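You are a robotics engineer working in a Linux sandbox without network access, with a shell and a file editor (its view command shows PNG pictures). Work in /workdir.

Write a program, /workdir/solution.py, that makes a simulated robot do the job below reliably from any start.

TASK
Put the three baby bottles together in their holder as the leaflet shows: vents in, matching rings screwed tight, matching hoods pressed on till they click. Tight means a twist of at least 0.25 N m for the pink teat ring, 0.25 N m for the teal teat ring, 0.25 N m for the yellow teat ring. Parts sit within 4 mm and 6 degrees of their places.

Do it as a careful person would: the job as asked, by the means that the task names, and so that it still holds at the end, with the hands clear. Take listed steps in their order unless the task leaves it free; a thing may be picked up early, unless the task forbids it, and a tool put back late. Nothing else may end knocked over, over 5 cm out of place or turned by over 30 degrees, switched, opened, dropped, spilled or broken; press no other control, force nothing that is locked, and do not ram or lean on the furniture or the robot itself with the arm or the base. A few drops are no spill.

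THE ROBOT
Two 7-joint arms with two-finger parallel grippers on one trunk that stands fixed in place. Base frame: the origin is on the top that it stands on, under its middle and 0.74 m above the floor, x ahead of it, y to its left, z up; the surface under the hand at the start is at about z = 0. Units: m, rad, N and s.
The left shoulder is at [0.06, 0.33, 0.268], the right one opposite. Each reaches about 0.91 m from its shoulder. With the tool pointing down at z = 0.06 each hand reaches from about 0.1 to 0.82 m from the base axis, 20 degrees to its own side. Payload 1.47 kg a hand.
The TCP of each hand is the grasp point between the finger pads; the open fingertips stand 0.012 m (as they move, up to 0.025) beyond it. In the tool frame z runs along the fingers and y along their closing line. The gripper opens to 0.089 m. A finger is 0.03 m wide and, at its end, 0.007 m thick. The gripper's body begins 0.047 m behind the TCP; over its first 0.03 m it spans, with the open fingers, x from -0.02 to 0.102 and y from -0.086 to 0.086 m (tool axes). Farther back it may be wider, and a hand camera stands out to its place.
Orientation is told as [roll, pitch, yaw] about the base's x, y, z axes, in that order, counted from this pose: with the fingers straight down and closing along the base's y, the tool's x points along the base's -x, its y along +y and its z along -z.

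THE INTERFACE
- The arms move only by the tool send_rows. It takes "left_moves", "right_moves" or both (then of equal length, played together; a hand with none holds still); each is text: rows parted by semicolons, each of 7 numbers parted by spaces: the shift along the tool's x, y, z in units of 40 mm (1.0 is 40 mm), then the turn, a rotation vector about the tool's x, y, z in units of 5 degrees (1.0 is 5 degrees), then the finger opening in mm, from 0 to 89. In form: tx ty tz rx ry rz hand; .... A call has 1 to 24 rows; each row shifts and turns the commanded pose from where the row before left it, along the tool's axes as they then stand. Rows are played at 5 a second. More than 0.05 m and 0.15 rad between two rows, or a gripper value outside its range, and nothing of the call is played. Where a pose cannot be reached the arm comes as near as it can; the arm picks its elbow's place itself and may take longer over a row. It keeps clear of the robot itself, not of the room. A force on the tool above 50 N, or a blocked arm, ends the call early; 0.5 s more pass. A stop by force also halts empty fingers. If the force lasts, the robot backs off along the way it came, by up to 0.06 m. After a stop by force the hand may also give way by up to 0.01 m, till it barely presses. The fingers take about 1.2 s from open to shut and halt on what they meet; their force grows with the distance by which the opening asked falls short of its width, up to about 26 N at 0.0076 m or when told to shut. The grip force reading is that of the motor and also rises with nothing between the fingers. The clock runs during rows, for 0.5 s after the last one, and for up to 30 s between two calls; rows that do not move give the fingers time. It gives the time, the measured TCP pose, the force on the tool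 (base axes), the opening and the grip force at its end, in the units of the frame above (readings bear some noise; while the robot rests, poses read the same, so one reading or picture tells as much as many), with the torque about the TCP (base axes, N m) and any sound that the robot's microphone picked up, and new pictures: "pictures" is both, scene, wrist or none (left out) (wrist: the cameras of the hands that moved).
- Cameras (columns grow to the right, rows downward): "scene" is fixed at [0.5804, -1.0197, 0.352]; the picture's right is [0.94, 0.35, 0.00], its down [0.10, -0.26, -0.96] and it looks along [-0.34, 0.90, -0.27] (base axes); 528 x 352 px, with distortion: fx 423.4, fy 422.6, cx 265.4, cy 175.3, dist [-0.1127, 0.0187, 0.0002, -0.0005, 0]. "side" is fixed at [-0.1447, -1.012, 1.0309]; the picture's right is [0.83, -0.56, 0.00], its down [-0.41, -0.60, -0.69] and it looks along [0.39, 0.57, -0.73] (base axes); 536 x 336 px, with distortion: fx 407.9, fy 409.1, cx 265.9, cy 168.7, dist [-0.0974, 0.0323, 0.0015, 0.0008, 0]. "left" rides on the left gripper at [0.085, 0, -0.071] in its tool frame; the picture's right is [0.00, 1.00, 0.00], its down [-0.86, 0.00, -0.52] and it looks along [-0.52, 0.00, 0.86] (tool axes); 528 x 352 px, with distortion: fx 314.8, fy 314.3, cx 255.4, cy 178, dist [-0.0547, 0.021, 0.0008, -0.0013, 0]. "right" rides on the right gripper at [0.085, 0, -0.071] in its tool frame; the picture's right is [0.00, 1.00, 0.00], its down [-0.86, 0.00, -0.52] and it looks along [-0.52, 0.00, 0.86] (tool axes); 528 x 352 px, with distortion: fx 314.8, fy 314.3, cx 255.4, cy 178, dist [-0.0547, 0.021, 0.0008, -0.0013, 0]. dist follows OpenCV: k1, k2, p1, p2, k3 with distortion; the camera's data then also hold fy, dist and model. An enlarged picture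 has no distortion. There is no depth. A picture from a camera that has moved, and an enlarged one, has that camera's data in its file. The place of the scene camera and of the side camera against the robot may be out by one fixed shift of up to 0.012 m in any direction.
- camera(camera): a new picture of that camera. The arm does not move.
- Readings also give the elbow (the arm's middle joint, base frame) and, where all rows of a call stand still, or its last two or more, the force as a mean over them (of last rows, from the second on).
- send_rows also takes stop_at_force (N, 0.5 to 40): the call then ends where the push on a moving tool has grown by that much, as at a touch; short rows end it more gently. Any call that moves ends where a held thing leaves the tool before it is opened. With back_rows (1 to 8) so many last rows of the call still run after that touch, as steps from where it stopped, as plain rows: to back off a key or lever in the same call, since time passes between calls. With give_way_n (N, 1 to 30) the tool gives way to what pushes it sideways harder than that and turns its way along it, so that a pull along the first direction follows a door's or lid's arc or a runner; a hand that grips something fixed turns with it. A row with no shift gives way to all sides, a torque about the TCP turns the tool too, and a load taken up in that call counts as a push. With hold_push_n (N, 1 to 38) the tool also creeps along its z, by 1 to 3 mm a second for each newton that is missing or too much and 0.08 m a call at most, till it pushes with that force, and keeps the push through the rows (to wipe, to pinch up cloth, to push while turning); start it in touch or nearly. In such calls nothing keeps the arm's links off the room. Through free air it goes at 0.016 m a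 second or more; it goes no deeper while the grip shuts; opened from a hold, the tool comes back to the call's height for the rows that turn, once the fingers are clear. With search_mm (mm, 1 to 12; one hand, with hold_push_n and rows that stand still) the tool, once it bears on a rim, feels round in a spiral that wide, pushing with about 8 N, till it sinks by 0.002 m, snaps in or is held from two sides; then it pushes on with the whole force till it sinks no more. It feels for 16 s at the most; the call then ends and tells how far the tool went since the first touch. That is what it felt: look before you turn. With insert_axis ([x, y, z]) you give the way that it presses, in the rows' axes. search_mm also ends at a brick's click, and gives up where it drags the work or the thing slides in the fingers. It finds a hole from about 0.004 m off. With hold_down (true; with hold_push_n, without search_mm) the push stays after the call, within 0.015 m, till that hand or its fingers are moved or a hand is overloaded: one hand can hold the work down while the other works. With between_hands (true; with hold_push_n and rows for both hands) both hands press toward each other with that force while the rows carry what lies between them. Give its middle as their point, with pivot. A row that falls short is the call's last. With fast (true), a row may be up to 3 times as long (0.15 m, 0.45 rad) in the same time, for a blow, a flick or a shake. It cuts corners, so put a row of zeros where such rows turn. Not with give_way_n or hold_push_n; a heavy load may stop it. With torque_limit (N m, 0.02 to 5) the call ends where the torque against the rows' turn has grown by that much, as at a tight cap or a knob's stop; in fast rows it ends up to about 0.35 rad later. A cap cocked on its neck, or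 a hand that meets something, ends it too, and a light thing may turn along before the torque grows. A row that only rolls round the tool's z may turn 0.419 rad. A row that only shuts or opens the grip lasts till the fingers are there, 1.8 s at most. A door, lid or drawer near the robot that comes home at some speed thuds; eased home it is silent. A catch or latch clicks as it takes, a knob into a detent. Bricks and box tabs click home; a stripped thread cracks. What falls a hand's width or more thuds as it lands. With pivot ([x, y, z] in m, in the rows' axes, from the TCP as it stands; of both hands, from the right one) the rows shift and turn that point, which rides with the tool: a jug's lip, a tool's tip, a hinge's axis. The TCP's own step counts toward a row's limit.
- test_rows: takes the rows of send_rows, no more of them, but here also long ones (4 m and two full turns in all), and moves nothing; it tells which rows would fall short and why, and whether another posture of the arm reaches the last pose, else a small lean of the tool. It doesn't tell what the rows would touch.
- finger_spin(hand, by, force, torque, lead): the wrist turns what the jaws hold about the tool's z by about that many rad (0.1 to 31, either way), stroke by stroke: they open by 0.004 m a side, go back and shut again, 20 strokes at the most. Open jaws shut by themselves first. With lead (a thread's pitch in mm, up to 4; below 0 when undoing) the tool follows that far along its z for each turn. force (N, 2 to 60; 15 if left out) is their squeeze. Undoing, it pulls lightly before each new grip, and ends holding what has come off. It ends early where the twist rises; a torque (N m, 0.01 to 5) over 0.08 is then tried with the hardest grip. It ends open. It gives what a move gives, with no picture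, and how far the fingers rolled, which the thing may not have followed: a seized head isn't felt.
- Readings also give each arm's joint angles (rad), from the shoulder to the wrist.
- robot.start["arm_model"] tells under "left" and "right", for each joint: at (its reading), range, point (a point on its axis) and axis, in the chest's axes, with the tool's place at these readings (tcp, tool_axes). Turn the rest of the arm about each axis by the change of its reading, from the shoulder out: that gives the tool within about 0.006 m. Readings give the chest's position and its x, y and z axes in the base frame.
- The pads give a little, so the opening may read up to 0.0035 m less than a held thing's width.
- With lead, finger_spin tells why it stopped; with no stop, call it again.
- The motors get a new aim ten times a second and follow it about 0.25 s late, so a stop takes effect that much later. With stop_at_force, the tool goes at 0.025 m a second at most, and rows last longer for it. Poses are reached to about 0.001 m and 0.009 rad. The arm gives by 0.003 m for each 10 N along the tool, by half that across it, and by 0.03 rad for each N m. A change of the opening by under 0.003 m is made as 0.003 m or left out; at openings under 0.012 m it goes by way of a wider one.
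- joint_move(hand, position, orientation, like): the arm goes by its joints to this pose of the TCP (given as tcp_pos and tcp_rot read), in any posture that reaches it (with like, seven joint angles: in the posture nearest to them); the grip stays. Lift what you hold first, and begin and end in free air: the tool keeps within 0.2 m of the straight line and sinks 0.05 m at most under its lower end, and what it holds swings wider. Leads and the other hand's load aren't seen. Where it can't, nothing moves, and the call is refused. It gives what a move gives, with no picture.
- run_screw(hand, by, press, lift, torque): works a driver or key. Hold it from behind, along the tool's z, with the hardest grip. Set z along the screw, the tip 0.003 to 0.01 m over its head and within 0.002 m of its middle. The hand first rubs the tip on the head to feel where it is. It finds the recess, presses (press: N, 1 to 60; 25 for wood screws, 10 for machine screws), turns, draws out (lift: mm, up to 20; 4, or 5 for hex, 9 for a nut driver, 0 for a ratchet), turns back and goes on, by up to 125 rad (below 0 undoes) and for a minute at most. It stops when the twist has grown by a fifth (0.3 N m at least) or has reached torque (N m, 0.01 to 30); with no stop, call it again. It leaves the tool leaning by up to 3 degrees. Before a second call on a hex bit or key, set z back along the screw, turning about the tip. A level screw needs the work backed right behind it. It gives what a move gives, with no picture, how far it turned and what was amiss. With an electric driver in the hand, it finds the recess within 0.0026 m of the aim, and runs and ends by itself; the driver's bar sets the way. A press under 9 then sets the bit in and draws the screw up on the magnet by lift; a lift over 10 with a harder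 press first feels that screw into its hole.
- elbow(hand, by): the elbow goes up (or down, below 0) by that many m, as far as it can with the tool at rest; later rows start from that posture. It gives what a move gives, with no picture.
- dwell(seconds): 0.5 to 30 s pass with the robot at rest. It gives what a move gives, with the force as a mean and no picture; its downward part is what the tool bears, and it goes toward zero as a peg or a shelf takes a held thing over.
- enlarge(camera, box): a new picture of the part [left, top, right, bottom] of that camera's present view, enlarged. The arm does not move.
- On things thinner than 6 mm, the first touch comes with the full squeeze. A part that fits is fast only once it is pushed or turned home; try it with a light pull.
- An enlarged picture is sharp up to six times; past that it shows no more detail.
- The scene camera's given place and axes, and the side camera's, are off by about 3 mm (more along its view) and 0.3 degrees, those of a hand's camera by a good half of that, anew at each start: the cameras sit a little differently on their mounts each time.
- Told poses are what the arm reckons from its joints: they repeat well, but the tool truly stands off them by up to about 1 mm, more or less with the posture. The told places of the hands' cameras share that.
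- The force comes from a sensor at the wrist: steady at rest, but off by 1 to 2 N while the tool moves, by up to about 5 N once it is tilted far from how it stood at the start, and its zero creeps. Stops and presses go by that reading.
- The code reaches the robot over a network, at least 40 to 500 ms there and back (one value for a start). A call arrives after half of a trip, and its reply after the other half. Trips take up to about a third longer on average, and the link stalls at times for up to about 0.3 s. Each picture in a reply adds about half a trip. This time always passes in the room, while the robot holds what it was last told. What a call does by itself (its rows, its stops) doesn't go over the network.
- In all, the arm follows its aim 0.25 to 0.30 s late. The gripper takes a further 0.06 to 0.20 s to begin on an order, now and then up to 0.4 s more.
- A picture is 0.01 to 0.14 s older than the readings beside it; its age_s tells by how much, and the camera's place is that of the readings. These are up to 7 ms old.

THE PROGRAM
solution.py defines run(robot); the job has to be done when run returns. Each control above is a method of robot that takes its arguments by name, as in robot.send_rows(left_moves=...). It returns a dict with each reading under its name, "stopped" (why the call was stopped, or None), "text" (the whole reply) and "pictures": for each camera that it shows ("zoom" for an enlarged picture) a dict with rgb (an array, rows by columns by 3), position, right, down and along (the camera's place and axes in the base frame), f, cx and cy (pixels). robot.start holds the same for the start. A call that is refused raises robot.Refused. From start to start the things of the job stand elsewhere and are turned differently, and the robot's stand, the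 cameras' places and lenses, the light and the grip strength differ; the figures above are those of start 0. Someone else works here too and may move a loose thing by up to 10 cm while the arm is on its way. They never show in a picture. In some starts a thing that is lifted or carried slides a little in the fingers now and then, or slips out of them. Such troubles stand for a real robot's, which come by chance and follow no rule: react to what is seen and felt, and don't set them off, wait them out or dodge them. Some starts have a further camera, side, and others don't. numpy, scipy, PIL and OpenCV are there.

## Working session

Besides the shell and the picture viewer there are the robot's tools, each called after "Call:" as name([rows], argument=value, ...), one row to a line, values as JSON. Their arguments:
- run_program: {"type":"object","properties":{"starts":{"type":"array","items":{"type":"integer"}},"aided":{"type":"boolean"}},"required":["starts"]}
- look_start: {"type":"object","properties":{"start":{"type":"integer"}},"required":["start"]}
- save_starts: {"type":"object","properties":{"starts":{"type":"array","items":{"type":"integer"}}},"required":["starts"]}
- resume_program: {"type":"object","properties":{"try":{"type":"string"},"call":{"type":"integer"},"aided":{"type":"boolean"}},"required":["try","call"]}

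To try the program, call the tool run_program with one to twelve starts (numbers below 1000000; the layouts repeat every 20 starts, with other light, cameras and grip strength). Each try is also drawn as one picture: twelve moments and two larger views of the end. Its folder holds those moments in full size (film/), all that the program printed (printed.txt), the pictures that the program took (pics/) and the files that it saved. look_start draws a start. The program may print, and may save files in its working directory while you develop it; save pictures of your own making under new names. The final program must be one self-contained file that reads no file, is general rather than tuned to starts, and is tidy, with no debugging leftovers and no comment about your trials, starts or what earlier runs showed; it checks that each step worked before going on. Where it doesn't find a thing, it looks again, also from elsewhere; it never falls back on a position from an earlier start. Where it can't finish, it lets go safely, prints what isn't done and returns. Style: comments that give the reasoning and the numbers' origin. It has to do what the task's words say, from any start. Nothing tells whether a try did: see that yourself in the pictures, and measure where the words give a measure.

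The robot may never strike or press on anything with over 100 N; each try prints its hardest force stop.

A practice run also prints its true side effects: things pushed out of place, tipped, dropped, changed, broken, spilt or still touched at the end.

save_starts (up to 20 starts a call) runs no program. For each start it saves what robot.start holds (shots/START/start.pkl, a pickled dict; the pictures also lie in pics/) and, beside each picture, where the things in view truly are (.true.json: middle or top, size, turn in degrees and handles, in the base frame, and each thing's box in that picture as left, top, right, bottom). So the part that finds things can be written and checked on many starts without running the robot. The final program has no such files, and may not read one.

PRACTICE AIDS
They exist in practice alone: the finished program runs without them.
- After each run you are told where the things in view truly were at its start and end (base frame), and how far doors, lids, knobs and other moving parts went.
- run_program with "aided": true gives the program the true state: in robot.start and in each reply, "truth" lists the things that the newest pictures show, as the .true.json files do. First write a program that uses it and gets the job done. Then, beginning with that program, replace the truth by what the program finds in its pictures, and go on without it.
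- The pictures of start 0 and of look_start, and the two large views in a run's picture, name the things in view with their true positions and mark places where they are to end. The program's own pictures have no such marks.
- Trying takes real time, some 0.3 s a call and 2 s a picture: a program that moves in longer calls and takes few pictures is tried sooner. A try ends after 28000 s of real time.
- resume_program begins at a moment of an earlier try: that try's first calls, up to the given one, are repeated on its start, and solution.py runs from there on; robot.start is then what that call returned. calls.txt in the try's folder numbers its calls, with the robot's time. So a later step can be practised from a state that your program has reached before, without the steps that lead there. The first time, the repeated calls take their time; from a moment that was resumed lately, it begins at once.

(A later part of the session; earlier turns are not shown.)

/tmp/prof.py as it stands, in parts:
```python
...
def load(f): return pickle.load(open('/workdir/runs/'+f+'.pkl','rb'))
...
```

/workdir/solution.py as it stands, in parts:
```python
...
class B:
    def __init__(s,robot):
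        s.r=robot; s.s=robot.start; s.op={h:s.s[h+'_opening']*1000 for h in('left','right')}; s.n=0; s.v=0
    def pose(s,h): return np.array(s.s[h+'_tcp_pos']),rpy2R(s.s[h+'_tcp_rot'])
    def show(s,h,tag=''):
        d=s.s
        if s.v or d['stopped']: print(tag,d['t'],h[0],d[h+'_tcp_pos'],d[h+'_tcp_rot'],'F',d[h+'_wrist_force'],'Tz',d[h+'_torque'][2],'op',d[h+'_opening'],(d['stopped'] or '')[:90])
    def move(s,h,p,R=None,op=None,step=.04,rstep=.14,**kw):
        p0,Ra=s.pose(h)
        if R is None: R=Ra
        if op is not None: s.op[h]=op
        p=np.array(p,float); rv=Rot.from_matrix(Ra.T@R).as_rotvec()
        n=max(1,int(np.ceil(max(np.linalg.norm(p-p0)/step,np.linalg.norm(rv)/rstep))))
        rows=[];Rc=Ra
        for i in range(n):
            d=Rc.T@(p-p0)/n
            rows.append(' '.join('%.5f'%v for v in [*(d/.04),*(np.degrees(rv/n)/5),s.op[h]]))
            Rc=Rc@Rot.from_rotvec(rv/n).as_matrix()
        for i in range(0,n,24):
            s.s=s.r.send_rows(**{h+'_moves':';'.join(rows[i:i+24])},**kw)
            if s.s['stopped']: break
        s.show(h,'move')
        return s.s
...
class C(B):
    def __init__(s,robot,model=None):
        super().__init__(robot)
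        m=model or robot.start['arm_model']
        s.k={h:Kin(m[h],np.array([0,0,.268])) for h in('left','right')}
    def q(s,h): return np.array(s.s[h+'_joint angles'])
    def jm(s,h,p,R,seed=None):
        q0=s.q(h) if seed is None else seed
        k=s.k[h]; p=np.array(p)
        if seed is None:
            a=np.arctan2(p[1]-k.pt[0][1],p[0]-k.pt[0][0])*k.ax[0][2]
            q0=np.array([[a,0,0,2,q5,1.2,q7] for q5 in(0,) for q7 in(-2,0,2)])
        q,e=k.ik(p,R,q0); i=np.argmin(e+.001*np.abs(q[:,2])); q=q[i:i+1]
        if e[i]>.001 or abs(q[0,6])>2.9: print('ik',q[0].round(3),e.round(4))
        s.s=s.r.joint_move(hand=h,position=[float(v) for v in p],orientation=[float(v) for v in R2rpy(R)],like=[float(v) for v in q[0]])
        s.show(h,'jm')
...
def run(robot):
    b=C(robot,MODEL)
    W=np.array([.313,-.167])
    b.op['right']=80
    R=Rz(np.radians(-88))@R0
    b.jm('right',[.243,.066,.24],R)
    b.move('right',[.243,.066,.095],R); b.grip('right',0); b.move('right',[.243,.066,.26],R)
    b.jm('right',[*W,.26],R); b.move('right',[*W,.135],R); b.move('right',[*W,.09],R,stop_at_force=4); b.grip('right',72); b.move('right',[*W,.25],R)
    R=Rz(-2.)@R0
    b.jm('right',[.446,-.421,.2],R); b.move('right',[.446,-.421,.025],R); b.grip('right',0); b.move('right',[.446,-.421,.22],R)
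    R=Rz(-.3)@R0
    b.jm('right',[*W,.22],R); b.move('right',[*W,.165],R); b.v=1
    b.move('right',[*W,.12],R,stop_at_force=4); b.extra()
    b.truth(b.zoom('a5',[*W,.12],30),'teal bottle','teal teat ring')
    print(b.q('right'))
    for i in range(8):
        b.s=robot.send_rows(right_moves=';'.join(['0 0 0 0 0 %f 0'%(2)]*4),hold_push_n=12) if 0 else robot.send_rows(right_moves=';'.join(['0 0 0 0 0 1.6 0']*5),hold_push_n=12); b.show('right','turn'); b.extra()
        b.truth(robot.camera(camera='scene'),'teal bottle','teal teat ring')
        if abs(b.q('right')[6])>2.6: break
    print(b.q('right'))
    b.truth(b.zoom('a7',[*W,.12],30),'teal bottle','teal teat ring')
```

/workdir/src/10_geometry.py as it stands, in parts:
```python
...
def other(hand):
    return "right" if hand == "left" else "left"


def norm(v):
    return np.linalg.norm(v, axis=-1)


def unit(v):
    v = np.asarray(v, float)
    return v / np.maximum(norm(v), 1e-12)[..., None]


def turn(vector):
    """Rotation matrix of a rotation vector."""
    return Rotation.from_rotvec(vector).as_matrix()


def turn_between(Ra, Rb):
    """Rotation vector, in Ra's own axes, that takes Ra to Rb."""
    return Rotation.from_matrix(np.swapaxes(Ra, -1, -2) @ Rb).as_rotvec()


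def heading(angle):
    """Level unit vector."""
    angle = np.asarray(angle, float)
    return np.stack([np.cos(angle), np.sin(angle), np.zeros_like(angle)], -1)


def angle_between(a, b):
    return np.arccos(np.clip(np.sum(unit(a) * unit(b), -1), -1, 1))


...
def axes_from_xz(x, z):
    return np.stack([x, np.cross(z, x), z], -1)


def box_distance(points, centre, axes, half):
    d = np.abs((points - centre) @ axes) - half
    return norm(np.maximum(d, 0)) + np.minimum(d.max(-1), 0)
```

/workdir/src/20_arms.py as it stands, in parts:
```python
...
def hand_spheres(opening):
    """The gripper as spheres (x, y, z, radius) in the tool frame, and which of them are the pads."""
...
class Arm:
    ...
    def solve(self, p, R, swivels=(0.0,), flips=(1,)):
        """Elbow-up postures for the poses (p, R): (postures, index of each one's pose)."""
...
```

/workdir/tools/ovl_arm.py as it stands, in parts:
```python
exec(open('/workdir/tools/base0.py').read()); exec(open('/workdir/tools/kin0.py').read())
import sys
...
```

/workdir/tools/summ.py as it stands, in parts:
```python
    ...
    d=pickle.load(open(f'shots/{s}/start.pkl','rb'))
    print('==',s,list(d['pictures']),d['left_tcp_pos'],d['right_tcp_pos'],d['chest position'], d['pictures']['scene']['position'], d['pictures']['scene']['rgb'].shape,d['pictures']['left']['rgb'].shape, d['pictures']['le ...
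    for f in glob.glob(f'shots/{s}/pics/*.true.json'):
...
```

View /workdir/out/c.png

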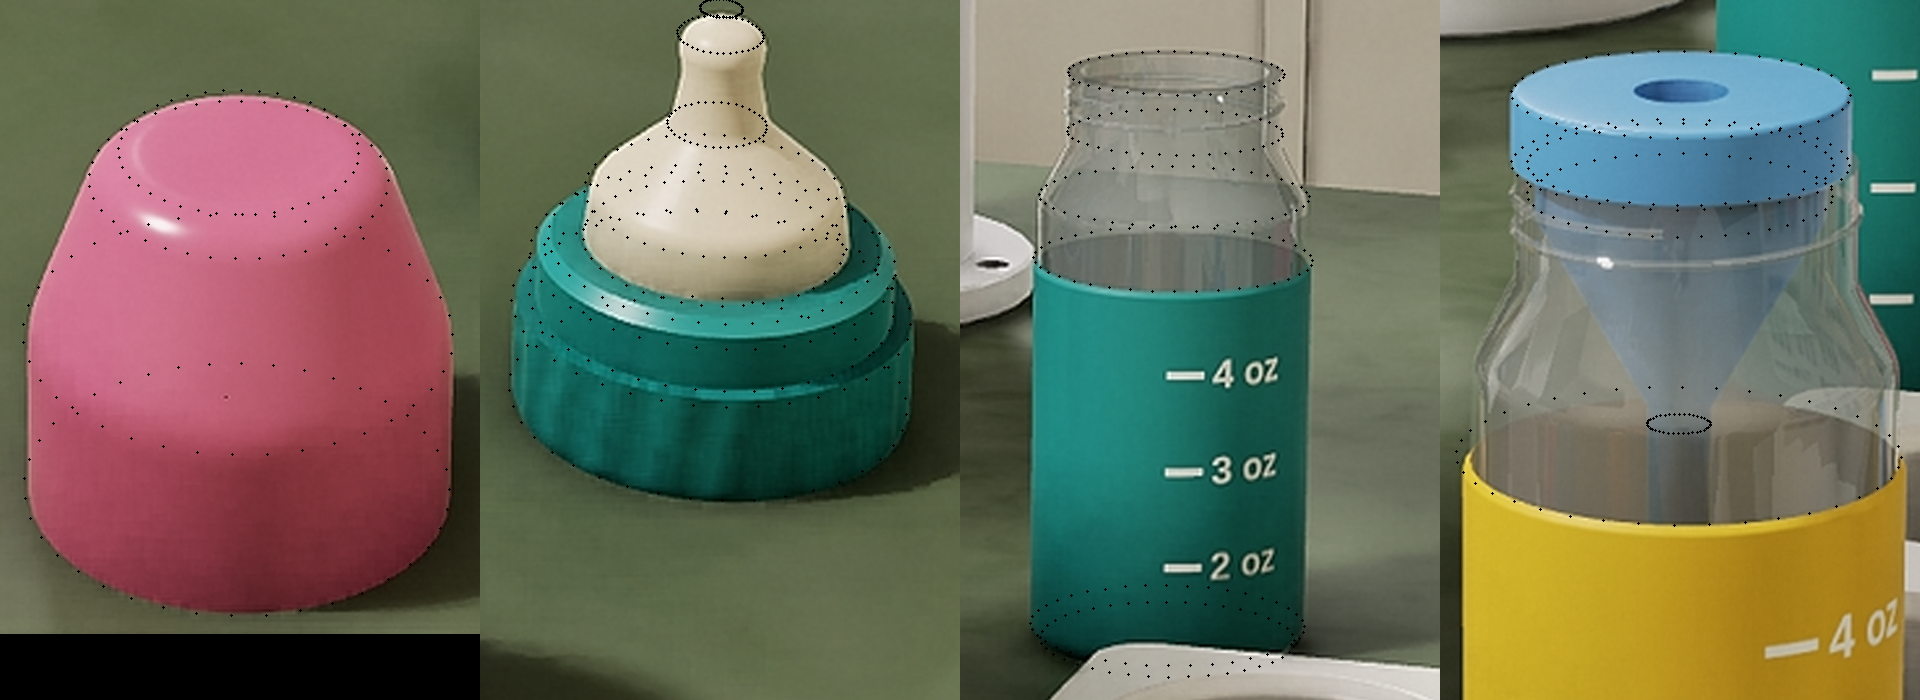

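```bash
cd /workdir; cat > src/30_things.py <<'E'
# ----------------------------------------------------------------------------- the things of the job


class Shape:
    """A solid of revolution. Its z runs up its axis, from its lowest point as it is assembled.
    pieces: convex slices, each (is it coloured, [(z, radius), ...]), measured in enlarged pictures.
    waist: (z, radius) of the band that the pads take it by."""

    CELL, SPAN = 0.0005, 0.07

    def __init__(self, name, pieces, waist):
        self.name, self.waist = name, waist
        self.pieces = [(coloured, np.array(rings)) for coloured, rings in pieces]
        self.profile = np.vstack([rings for _, rings in self.pieces])
        self.height, self.radius = self.profile.max(0)
        self.bound = np.hypot(self.height / 2, self.radius)
        # Signed distances in the half plane (z, radius), as a table.
        rows, cols = int((self.height + 2 * self.SPAN) / self.CELL), int((self.radius + self.SPAN) / self.CELL)
        z, r = np.arange(rows) * self.CELL - self.SPAN, np.arange(cols) * self.CELL
        inside = (r < self.radius_at(z)[:, None]).astype(np.uint8)
        self.table = self.CELL * (cv2.distanceTransform(1 - inside, cv2.DIST_L2, 5)
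                                  - cv2.distanceTransform(inside, cv2.DIST_L2, 5))

    def radius_at(self, z):
        return np.interp(z, *self.profile.T, left=0, right=0)

    def spheres(self):
        """Spheres (z, radius) on the axis that cover the part while it is carried."""
        z = np.linspace(0.008, self.height - 0.008, 7)
        return np.column_stack([z, np.maximum(self.radius_at(z - 0.006), self.radius_at(z + 0.006)) + 0.001])


BOTTLE = Shape("bottle", [(True, [(0, 0.0255), (0.003, 0.028), (0.080, 0.028)]),
                          (False, [(0.080, 0.0275), (0.093, 0.027), (0.106, 0.0215)]),
                          (False, [(0.106, 0.0215), (0.118, 0.0215)])], waist=(0.078, 0.028))
VENT = Shape("vent", [(True, [(0, 0.004), (0.061, 0.004)]),
                      (True, [(0.061, 0.004), (0.087, 0.0185), (0.094, 0.0185)]),
                      (True, [(0.094, 0.021), (0.103, 0.021)])], waist=(0.0985, 0.021))
RING = Shape("teat ring", [(True, [(0, 0.0285), (0.0145, 0.0285)]),
                           (True, [(0.0145, 0.0258), (0.022, 0.0258), (0.0245, 0.0235)]),
                           (False, [(0.0245, 0.0185), (0.032, 0.0185), (0.043, 0.007)]),
                           (False, [(0.043, 0.006), (0.057, 0.006), (0.0605, 0.003)])], waist=(0.008, 0.0285))
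HOOD = Shape("hood", [(True, [(0, 0.0288), (0.024, 0.0288), (0.047, 0.0195), (0.051, 0.015)])],
             waist=(0.013, 0.029))
COLOURS = ("pink", "teal", "yellow")


class Part:
    """A bottle, vent, ring or hood, and where it is believed to be."""

    def __init__(self, shape, colour, base, axis=UP):
        self.shape, self.colour = shape, colour
        self.base, self.axis = np.array(base, float), unit(axis)
        self.fitted = False  # is it in its place on the holder?

    def __str__(self):
        return f"{self.colour} {self.shape.name}"

    def at(self, z):
        return self.base + z * self.axis

    @property
    def middle(self):
        return self.at(self.shape.height / 2)

    @property
    def tilt(self):
        return angle_between(self.axis, UP)

    def distance(self, points):
        shape = self.shape
        out = norm(points - self.middle) - shape.bound
        near = out < shape.SPAN
        d = points[near] - self.base
        z = d @ self.axis
        row = np.clip((z + shape.SPAN) / shape.CELL + 0.5, 0, len(shape.table) - 1).astype(int)
        col = np.minimum(norm(d - z[:, None] * self.axis) / shape.CELL + 0.5, shape.table.shape[1] - 1)
        out[near] = np.maximum(out[near], shape.table[row, col.astype(int)])
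        return out


class Fixture:
    """A white thing made of boxes that stands level. Its x runs along its length.
    BOXES: (middle, half sizes, lean about x)."""

    BOXES = ()

    def __init__(self, place, yaw):
        self.base, self.yaw = np.array([place[0], place[1], 0.0]), yaw

    @property
    def axes(self):
        return turn(UP * self.yaw)

    def to_world(self, points):
        return self.base + np.asarray(points, float) @ self.axes.T

    def boxes(self):
        return [(self.to_world(middle), self.axes @ turn([lean, 0, 0]), np.array(half))
                for middle, half, lean in self.BOXES]

    def distance(self, points):
        return np.min([box_distance(points, *box) for box in self.boxes()], 0)


E
cat > src/50_motion.py <<'E'
# ----------------------------------------------------------------------------- moving


class Trouble(Exception):
    """A step did not work; whoever catches this looks again and tries anew."""


class Scene:
    """What the arms have to keep clear of."""

    # The clamp and pole between the arms, triangulated from pictures: (middle, half sizes, lean about y).
    MAST = [((0, 0, 0.04), (0.052, 0.052, 0.05), 0), ((-0.028, 0, 0.10), (0.105, 0.03, 0.025), 0),
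            ((-0.095, 0, 0.46), (0.02, 0.02, 0.38), -0.253)]
    # Until the leaflet is found, the far side of the table counts as taken up to above its height.
    UNSEEN = [((0.85, 0, 0), (0.27, 1, 0.29), 0), ((0.85, 0, 0), (0.37, 1, 0.19), 0)]

    def __init__(self):
        self.parts = []
        self.holder = self.stand = self.leaflet = None

    def things(self):
        return self.parts + [f for f in (self.holder, self.stand, self.leaflet) if f]

    def distance(self, points, skip=()):
        """From each point to the nearest thing, up to 0.15 m; the table itself is not counted."""
        out = np.full(points.shape[:-1], 0.15)
        for middle, half, lean in self.MAST + ([] if self.leaflet else self.UNSEEN):
            out = np.minimum(out, box_distance(points, middle, turn([0, lean, 0]), half))
        if self.leaflet:
            out = np.minimum(out, self.leaflet.wall_distance(points))
        low = points[..., 2] < 0.36
        for thing in self.things():
            if thing not in skip:
                out[low] = np.minimum(out[low], thing.distance(points[low]))
        return out


def sphere_gaps(a, ra, b, rb):
    """Least gap between two sets of spheres, for each of the leading index's cases."""
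    a, b = a.astype(np.float32), b.astype(np.float32)
    square = (a * a).sum(-1)[..., None] + (b * b).sum(-1)[..., None, :] - 2 * a @ np.swapaxes(b, -1, -2)
    return (np.sqrt(np.maximum(square, 0)) - (ra[:, None] + rb).astype(np.float32)).min((-1, -2))


class Mover:
    """The robot's two arms: where they are, what they hold, and how to move them safely."""

    THING_GAP, ROBOT_GAP = 0.025, 0.025  # kept on the way from one place to the next
    TRAVEL_HEIGHT = 0.14  # above any loose part, even one that someone has moved meanwhile

    def __init__(self, robot, scene):
        self.robot, self.scene, self.state = robot, scene, robot.start
        chest = np.array(robot.start["chest position"])
        self.arms = {h: Arm(robot.start["arm_model"][h], chest) for h in HANDS}
        self.aim = {h: self.pose(h) for h in HANDS}  # the commanded pose, which rows start from
        self.asked = {h: self.opening(h) for h in HANDS}  # the commanded opening
        self.load = {h: None for h in HANDS}  # the part in the hand, placed in the tool's frame
        self.random = np.random.default_rng(0)

    # --- readings

    def pose(self, hand):
        R = Rotation.from_euler("xyz", self.state[hand + "_tcp_rot"]).as_matrix() @ TOOL_DOWN
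        return np.array(self.state[hand + "_tcp_pos"]), R

    def joints(self, hand):
        return np.array(self.state[hand + "_joint angles"])

    def opening(self, hand):
        return self.state[hand + "_opening"]

    def force(self, hand):
        return np.array(self.state[hand + "_wrist_force"])

    def call(self, name, **arguments):
        self.state = getattr(self.robot, name)(**arguments)
        return self.state

    # --- clearances

    def tool_spheres(self, opening, load=None):
        spheres = hand_spheres(opening)[0]
        if load:
            spheres = np.vstack([spheres] + [[*load.at(z), r] for z, r in load.shape.spheres()])
        return spheres

    def body(self, hand):
        """The spheres of an arm as it stands."""
        centres, radii = self.arms[hand].spheres(self.joints(hand), self.tool_spheres(self.opening(hand), self.load[hand]))
        return centres[0], radii

    def robot_gap(self, hand, centres, radii, beside=None):
        """Least gap to the arm's own earlier links and to the other arm (or the spheres given for it)."""
        link = np.append(self.arms[hand].link, np.full(len(radii) - len(ARM_SPHERES), 8))
        gap = sphere_gaps(centres, radii, *(beside or self.body(other(hand))))
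        # The spheres are some 5 mm fatter than the links, which shows where the arm folds up.
        for late, early in ((link >= 5, link <= 2), (link == 8, (link == 3) | (link == 4))):
            gap = np.minimum(gap, 0.012 + sphere_gaps(centres[:, late], radii[late], centres[:, early], radii[early]))
        return gap

    def gaps(self, hand, q, spheres, skip=(), beside=None):
        """For each posture: least gap to the things, to the table and to the robot."""
        centres, radii = self.arms[hand].spheres(q, spheres)
        moving = np.append(self.arms[hand].link >= 2, np.ones(len(spheres), bool))
        things = (self.scene.distance(centres[:, moving], skip) - radii[moving]).min(1)
        table = (centres[:, moving, 2] - radii[moving]).min(1)
        return things, table, self.robot_gap(hand, centres, radii, beside)

    def slack(self, hand, q, spheres=None):
        """By how much each posture is clear enough for travelling."""
        if spheres is None:
            spheres = self.tool_spheres(self.opening(hand), self.load[hand])
        things, table, robot = self.gaps(hand, q, spheres, self.carried())
        return np.minimum.reduce([things - self.THING_GAP, (table - self.TRAVEL_HEIGHT) / 3, robot - self.ROBOT_GAP])

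    def carried(self):
        return [load.part for load in self.load.values() if load]

    # --- travelling by the joints

    def route(self, hand, goal):
        """Postures that lead to the goal in straight joint moves (a two-tree random search), or None."""
        start = self.joints(hand)
        at_ends = self.slack(hand, np.array([start, goal]))

        def between(a, b):
            return a + (b - a) * np.linspace(0, 1, int(np.abs(b - a).max() / 0.04) + 2)[:, None]

        def fine(q):
            # An end may itself be tight; the demand then grows with the distance from it.
            allowed = [s - 0.003 + 0.02 * np.abs(q - e).max(1) for s, e in zip(at_ends, (start, goal))]
            return self.slack(hand, q) >= np.minimum(0, np.minimum(*allowed))

        def grow(tree, towards):
            near = int(np.argmin(norm((np.array([q for q, _ in tree]) - towards) * JOINT_WEIGHTS)))
            line = between(tree[near][0], towards)
            good = fine(line)
            steps = len(line) - 1 if good.all() else np.argmin(good) - 3
            if steps > 0:
                tree.append((line[steps], near))
            return good.all()

        def branch(tree):
            path, i = [], len(tree) - 1
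            while i is not None:
                path.append(tree[i][0])
                i = tree[i][1]
            return path

        trees = [(start, None)], [(goal, None)]
        joined = grow(trees[0], goal)
        for attempt in range(160):
            if joined:
                break
            a, b = trees[attempt % 2], trees[1 - attempt % 2]
            sample = start + (goal - start) * self.random.random(7)
            sample += self.random.normal(size=7) * [1, 1, 0.4, 1, 0.6, 1, 1] * min(0.25 + attempt / 80, 0.9)
            sample[3] -= 0.15  # a straighter elbow lifts the hand
            limits = self.arms[hand].limits
            grow(a, np.clip(sample, limits[:, 0] + 0.2, limits[:, 1] - 0.15))
            joined = grow(b, a[-1][0])
        if not joined:
            return None
        path = branch(trees[0])[::-1] + branch(trees[1])[1:] if len(trees[1]) > 1 else branch(trees[0])[::-1]
        if norm(path[-1] - goal) > 1e-9:
            path.append(goal)
        short = [0]
        while short[-1] < len(path) - 1:
            short.append(next(j for j in range(len(path) - 1, short[-1], -1)
                              if j == short[-1] + 1 or fine(between(path[short[-1]], path[j])).all()))
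        return [path[i] for i in short]

    def legs(self, hand, a, b):
        """Split a joint move till each leg is one that joint_move takes directly: the tool within
        0.2 m of its chord and at most 0.05 m under its lower end (with a quarter in reserve)."""
        p = self.arms[hand].pose(a + (b - a) * np.linspace(0, 1, 11)[:, None])[0]
        chord = p[0] + (p[-1] - p[0]) * np.linspace(0, 1, 11)[:, None]
        if norm(p - chord).max() < 0.15 and p[:, 2].min() > min(p[0, 2], p[-1, 2]) - 0.035:
            return [b]
        return self.legs(hand, a, (a + b) / 2) + self.legs(hand, (a + b) / 2, b)

    def travel(self, hand, goal):
        """Go to a posture along a checked route."""
        path = self.route(hand, goal)
        if path is None:
            raise Trouble(f"no clear way for the {hand} arm")
        for a, b in zip(path, path[1:]):
            for q in self.legs(hand, a, b):
                p, R = self.arms[hand].pose(q)
                try:
                    self.call("joint_move", hand=hand, position=p.tolist(), like=q.tolist(),
                              orientation=Rotation.from_matrix(R @ TOOL_DOWN).as_euler("xyz").tolist())
                except self.robot.Refused as refusal:
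                    raise Trouble(f"the {hand} arm's move was refused: {refusal}")
                self.aim[hand] = self.pose(hand) if self.state["stopped"] else (p, R)
                if self.state["stopped"] or np.abs(self.joints(hand) - q).max() > 0.5:
                    raise Trouble(f"the {hand} arm did not get there: {self.state['stopped']}")

    def park_postures(self, hand):
        """Out to the side with the tool down, turned less or more to the back."""
        arm = self.arms[hand]
        wrist = np.clip(self.joints(hand)[6], -2.5, 2.5)
        return np.array([[arm.side * arm.axes[0, 2] * swing, -0.35, 0, 2.05, 0, 1.44, wrist] for swing in (1.35, 1.9, 2.5)])

    def park(self, hand, choice=0):
        goal = self.park_postures(hand)[choice]
        if np.abs(self.joints(hand) - goal).max() > 0.2:
            self.travel(hand, goal)

    # --- straight moves by rows

    def rows(self, hand, p=None, R=None, step=0.04, turn_step=0.13, least=1, **options):
        """Move the tool straight to (p, R). Gives why the call stopped, or None."""
        p0, R0 = self.aim[hand]
        p, R = p0 if p is None else p, R0 if R is None else R
        return self.play(hand, p - p0, turn_between(R0, R), step, turn_step, least, **options)

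    def play(self, hand, shift, spin, step=0.04, turn_step=0.13, least=1, **options):
        """Shift (base axes) and spin (tool axes) the tool at an even pace."""
        count = int(max(least, np.ceil(norm(shift) / step), np.ceil(norm(spin) / turn_step)))
        for first in range(0, count, 24):
            p, R = self.aim[hand]
            lines = []
            for _ in range(min(24, count - first)):
                numbers = [*(R.T @ shift / count / 0.04), *(np.degrees(spin) / count / 5), self.asked[hand] * 1000]
                lines.append(" ".join(f"{n:.5f}" for n in numbers))
                p, R = p + shift / count, R @ turn(spin / count)
            self.call("send_rows", **{hand + "_moves": ";".join(lines)}, **options)
            # After a stop or a held push, the robot's aim is about where the tool is.
            self.aim[hand] = self.pose(hand) if self.state["stopped"] or "hold_push_n" in options else (p, R)
            if self.state["stopped"]:
                return self.state["stopped"]

    def arrived(self, hand, within=0.003):
        p, R = self.pose(hand)
        return norm(p - self.aim[hand][0]) < within and norm(turn_between(R, self.aim[hand][1])) < 0.04

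    def slide(self, hand, p=None, R=None, **options):
        """A straight move that has to get there. Rows that the robot can't follow end short silently."""
        stopped = self.rows(hand, p, R, **options)
        if stopped or not self.arrived(hand):
            self.aim[hand] = self.pose(hand)
            raise Trouble(f"the {hand} hand did not get there: {stopped or 'out of reach'}")

    def grip(self, hand, opening):
        self.asked[hand] = min(opening, FULLY_OPEN)
        self.rows(hand)


JOINT_WEIGHTS = np.array([1.5, 1.5, 1.0, 1.0, 0.6, 0.6, 0.35])  # how much of the arm each joint swings


def camera_poses(place, along, rolls):
    """Tool poses that put the hand camera at a place, looking along a direction. At roll 0 the
    picture's bottom, where the fingers show, is its far side."""
    along = unit(along)
    right = unit(np.cross(UP, along))
    right = right * np.cos(rolls)[:, None] + np.cross(along, right) * np.sin(rolls)[:, None]
    R = axes_from_xz(right, np.broadcast_to(along, right.shape)) @ CAMERA_AXES.T
    return place - R @ CAMERA_AT, R


E
cat > tools/x_survey.py <<'E'
import pickle, time
SURVEY = [((0.22, 0.50, 0.50), 0, 20), ((0.42, 0.52, 0.48), 180, 28), ((0.48, 0.33, 0.50), -90, 15), ((0.42, 0.14, 0.48), 180, 28), ((0.20, 0.12, 0.50), 0, 22)]
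def run(robot):
    scene=Scene(); m=Mover(robot,scene); out=[]
    def shot(h,tag):
        d=robot.camera(camera=h); out.append(dict(tag=tag,hand=h,pic=d['pictures'][h],state={k:v for k,v in m.state.items() if k not in('pictures','text')},truth=d.get('truth')))
    def look(h,c,al,rolls):
        p,R=camera_poses(np.array(c),al,np.array(rolls)); A=m.arms[h]
        Q,i=A.solve(p,R,swivels=(0,.6,-.6)); s=m.slack(h,Q)
        cost=norm((Q-m.joints(h))*JOINT_WEIGHTS)+np.abs(Q[:,2])+3*np.abs(np.array(rolls)[i])+100*(s<0)
        if not len(Q) or cost.min()>100: print('no look',h,c); return False
        t=m.state['t']; q0=m.joints(h)
        m.travel(h,Q[np.argmin(cost)]); return True
    m.park('left'); m.park('right')
    for h in ('right','left'):
        sd=m.arms[h].side
        for c,az,tilt in SURVEY:
            az=np.radians(az)*sd; tilt=np.radians(tilt)
            if look(h,np.array(c)*[1,sd,1],heading(az)*np.sin(tilt)-UP*np.cos(tilt),[0,.3,-.3,.6,-.6]): shot(h,'survey')
        if h=='right': m.park(h)
    st=[t for o in out for t in o['truth'] if t['name']=='vent stand'][0]; c=np.array(st['centre'])
    for az in (0,180,-90):
        a=np.radians(st['yaw']+90+az); al=heading(a)*np.sin(.75)-UP*np.cos(.75)
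        if look('left',c-al*.36,al,[0,.3,-.3,.6,-.6,3.14]): shot('left','stand')
    pickle.dump(out,open('views.pkl','wb'))
E
cat > tools/build.sh <<'E'
#!/bin/bash
cd /workdir; cat src/[0-9]*.py "$@" > solution.py
E
chmod +x tools/build.sh; tools/build.sh tools/x_survey.py
cat > tools/fake.py <<'E'
"kinematic stand-in for the robot: no pictures, no physics"
import pickle,numpy as np,time
from scipy.spatial.transform import Rotation
class Fake:
    class Refused(Exception): pass
    def __init__(s,n,G):
        s.start=pickle.load(open(f'/workdir/shots/{n}/start.pkl','rb')); s.st={k:v for k,v in s.start.items() if k!='pictures'}; s.G=G; s.n=0
        s.arms={h:G['Arm'](s.start['arm_model'][h],np.array(s.start['chest position'])) for h in('left','right')}
    def set(s,h,q):
        p,R=s.arms[h].pose(np.array(q)); s.st=dict(s.st); s.st[h+'_joint angles']=list(q); s.st[h+'_tcp_pos']=p.tolist(); s.st[h+'_tcp_rot']=Rotation.from_matrix(R@s.G['TOOL_DOWN']).as_euler('xyz').tolist(); s.n+=1; return s.st
    def joint_move(s,hand,position,orientation,like): return s.set(hand,like)
    def camera(s,camera): return dict(pictures={camera:None},truth=[dict(name='vent stand',centre=[.42,.15,.05],yaw=-90)])
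E
cd /tmp; python3 - <<'E'
import sys,time; sys.path.insert(0,'/workdir/tools'); from fake import *
G={}; exec(open('/workdir/solution.py').read(),G)
for n in range(20):
    t=time.time(); f=Fake(n,G)
    try: G['run'](f)
    except Exception as e: print(repr(e))
    print(n,f.n,round(time.time()-t,1),end='; ')
E
```

```text
no look left [0.66538995 0.15       0.31340799]
0 17 0.2; no look left [0.66538995 0.15       0.31340799]
1 16 0.1; no look left [0.66538995 0.15       0.31340799]
2 17 0.1; no look left [0.66538995 0.15       0.31340799]
3 17 0.2; no look left [0.66538995 0.15       0.31340799]
4 17 0.1; no look left [0.66538995 0.15       0.31340799]
5 17 0.2; no look left [0.66538995 0.15       0.31340799]
6 17 0.1; no look left [0.66538995 0.15       0.31340799]
7 17 0.2; no look left [0.66538995 0.15       0.31340799]
8 17 0.1; no look left [0.66538995 0.15       0.31340799]
9 17 0.2; no look left [0.66538995 0.15       0.31340799]
10 17 0.2; no look left [0.66538995 0.15       0.31340799]
11 16 0.2; no look left [0.66538995 0.15       0.31340799]
12 17 0.2; no look left [0.66538995 0.15       0.31340799]
13 17 0.2; no look left [0.66538995 0.15       0.31340799]
14 17 0.1; no look left [0.66538995 0.15       0.31340799]
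15 17 0.2; no look left [0.66538995 0.15       0.31340799]
16 17 0.2; no look left [0.66538995 0.15       0.31340799]
17 17 0.2; no look left [0.66538995 0.15       0.31340799]
18 16 0.2; no look left [0.66538995 0.15       0.31340799]
19 17 0.2; 
```

```bash
cd /workdir && ls && cat tools/x_survey.py && wc -l src/*.py
```

```text
out
pics
runs
shots
solution.py
src
start0
tools
import pickle, time
SURVEY = [((0.22, 0.50, 0.50), 0, 20), ((0.42, 0.52, 0.48), 180, 28), ((0.48, 0.33, 0.50), -90, 15), ((0.42, 0.14, 0.48), 180, 28), ((0.20, 0.12, 0.50), 0, 22)]
def run(robot):
    scene=Scene(); m=Mover(robot,scene); out=[]
    def shot(h,tag):
        d=robot.camera(camera=h); out.append(dict(tag=tag,hand=h,pic=d['pictures'][h],state={k:v for k,v in m.state.items() if k not in('pictures','text')},truth=d.get('truth')))
    def look(h,c,al,rolls):
        p,R=camera_poses(np.array(c),al,np.array(rolls)); A=m.arms[h]
        Q,i=A.solve(p,R,swivels=(0,.6,-.6)); s=m.slack(h,Q)
        cost=norm((Q-m.joints(h))*JOINT_WEIGHTS)+np.abs(Q[:,2])+3*np.abs(np.array(rolls)[i])+100*(s<0)
        if not len(Q) or cost.min()>100: print('no look',h,c); return False
        t=m.state['t']; q0=m.joints(h)
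        m.travel(h,Q[np.argmin(cost)]); return True
    m.park('left'); m.park('right')
    for h in ('right','left'):
        sd=m.arms[h].side
        for c,az,tilt in SURVEY:
            az=np.radians(az)*sd; tilt=np.radians(tilt)
            if look(h,np.array(c)*[1,sd,1],heading(az)*np.sin(tilt)-UP*np.cos(tilt),[0,.3,-.3,.6,-.6]): shot(h,'survey')
        if h=='right': m.park(h)
    st=[t for o in out for t in o['truth'] if t['name']=='vent stand'][0]; c=np.array(st['centre'])
    for az in (0,180,-90):
        a=np.radians(st['yaw']+90+az); al=heading(a)*np.sin(.75)-UP*np.cos(.75)
        if look('left',c-al*.36,al,[0,.3,-.3,.6,-.6,3.14]): shot('left','stand')
    pickle.dump(out,open('views.pkl','wb'))
   65 src/10_geometry.py
  162 src/20_arms.py
  105 src/30_things.py
  262 src/50_motion.py
  594 total
```

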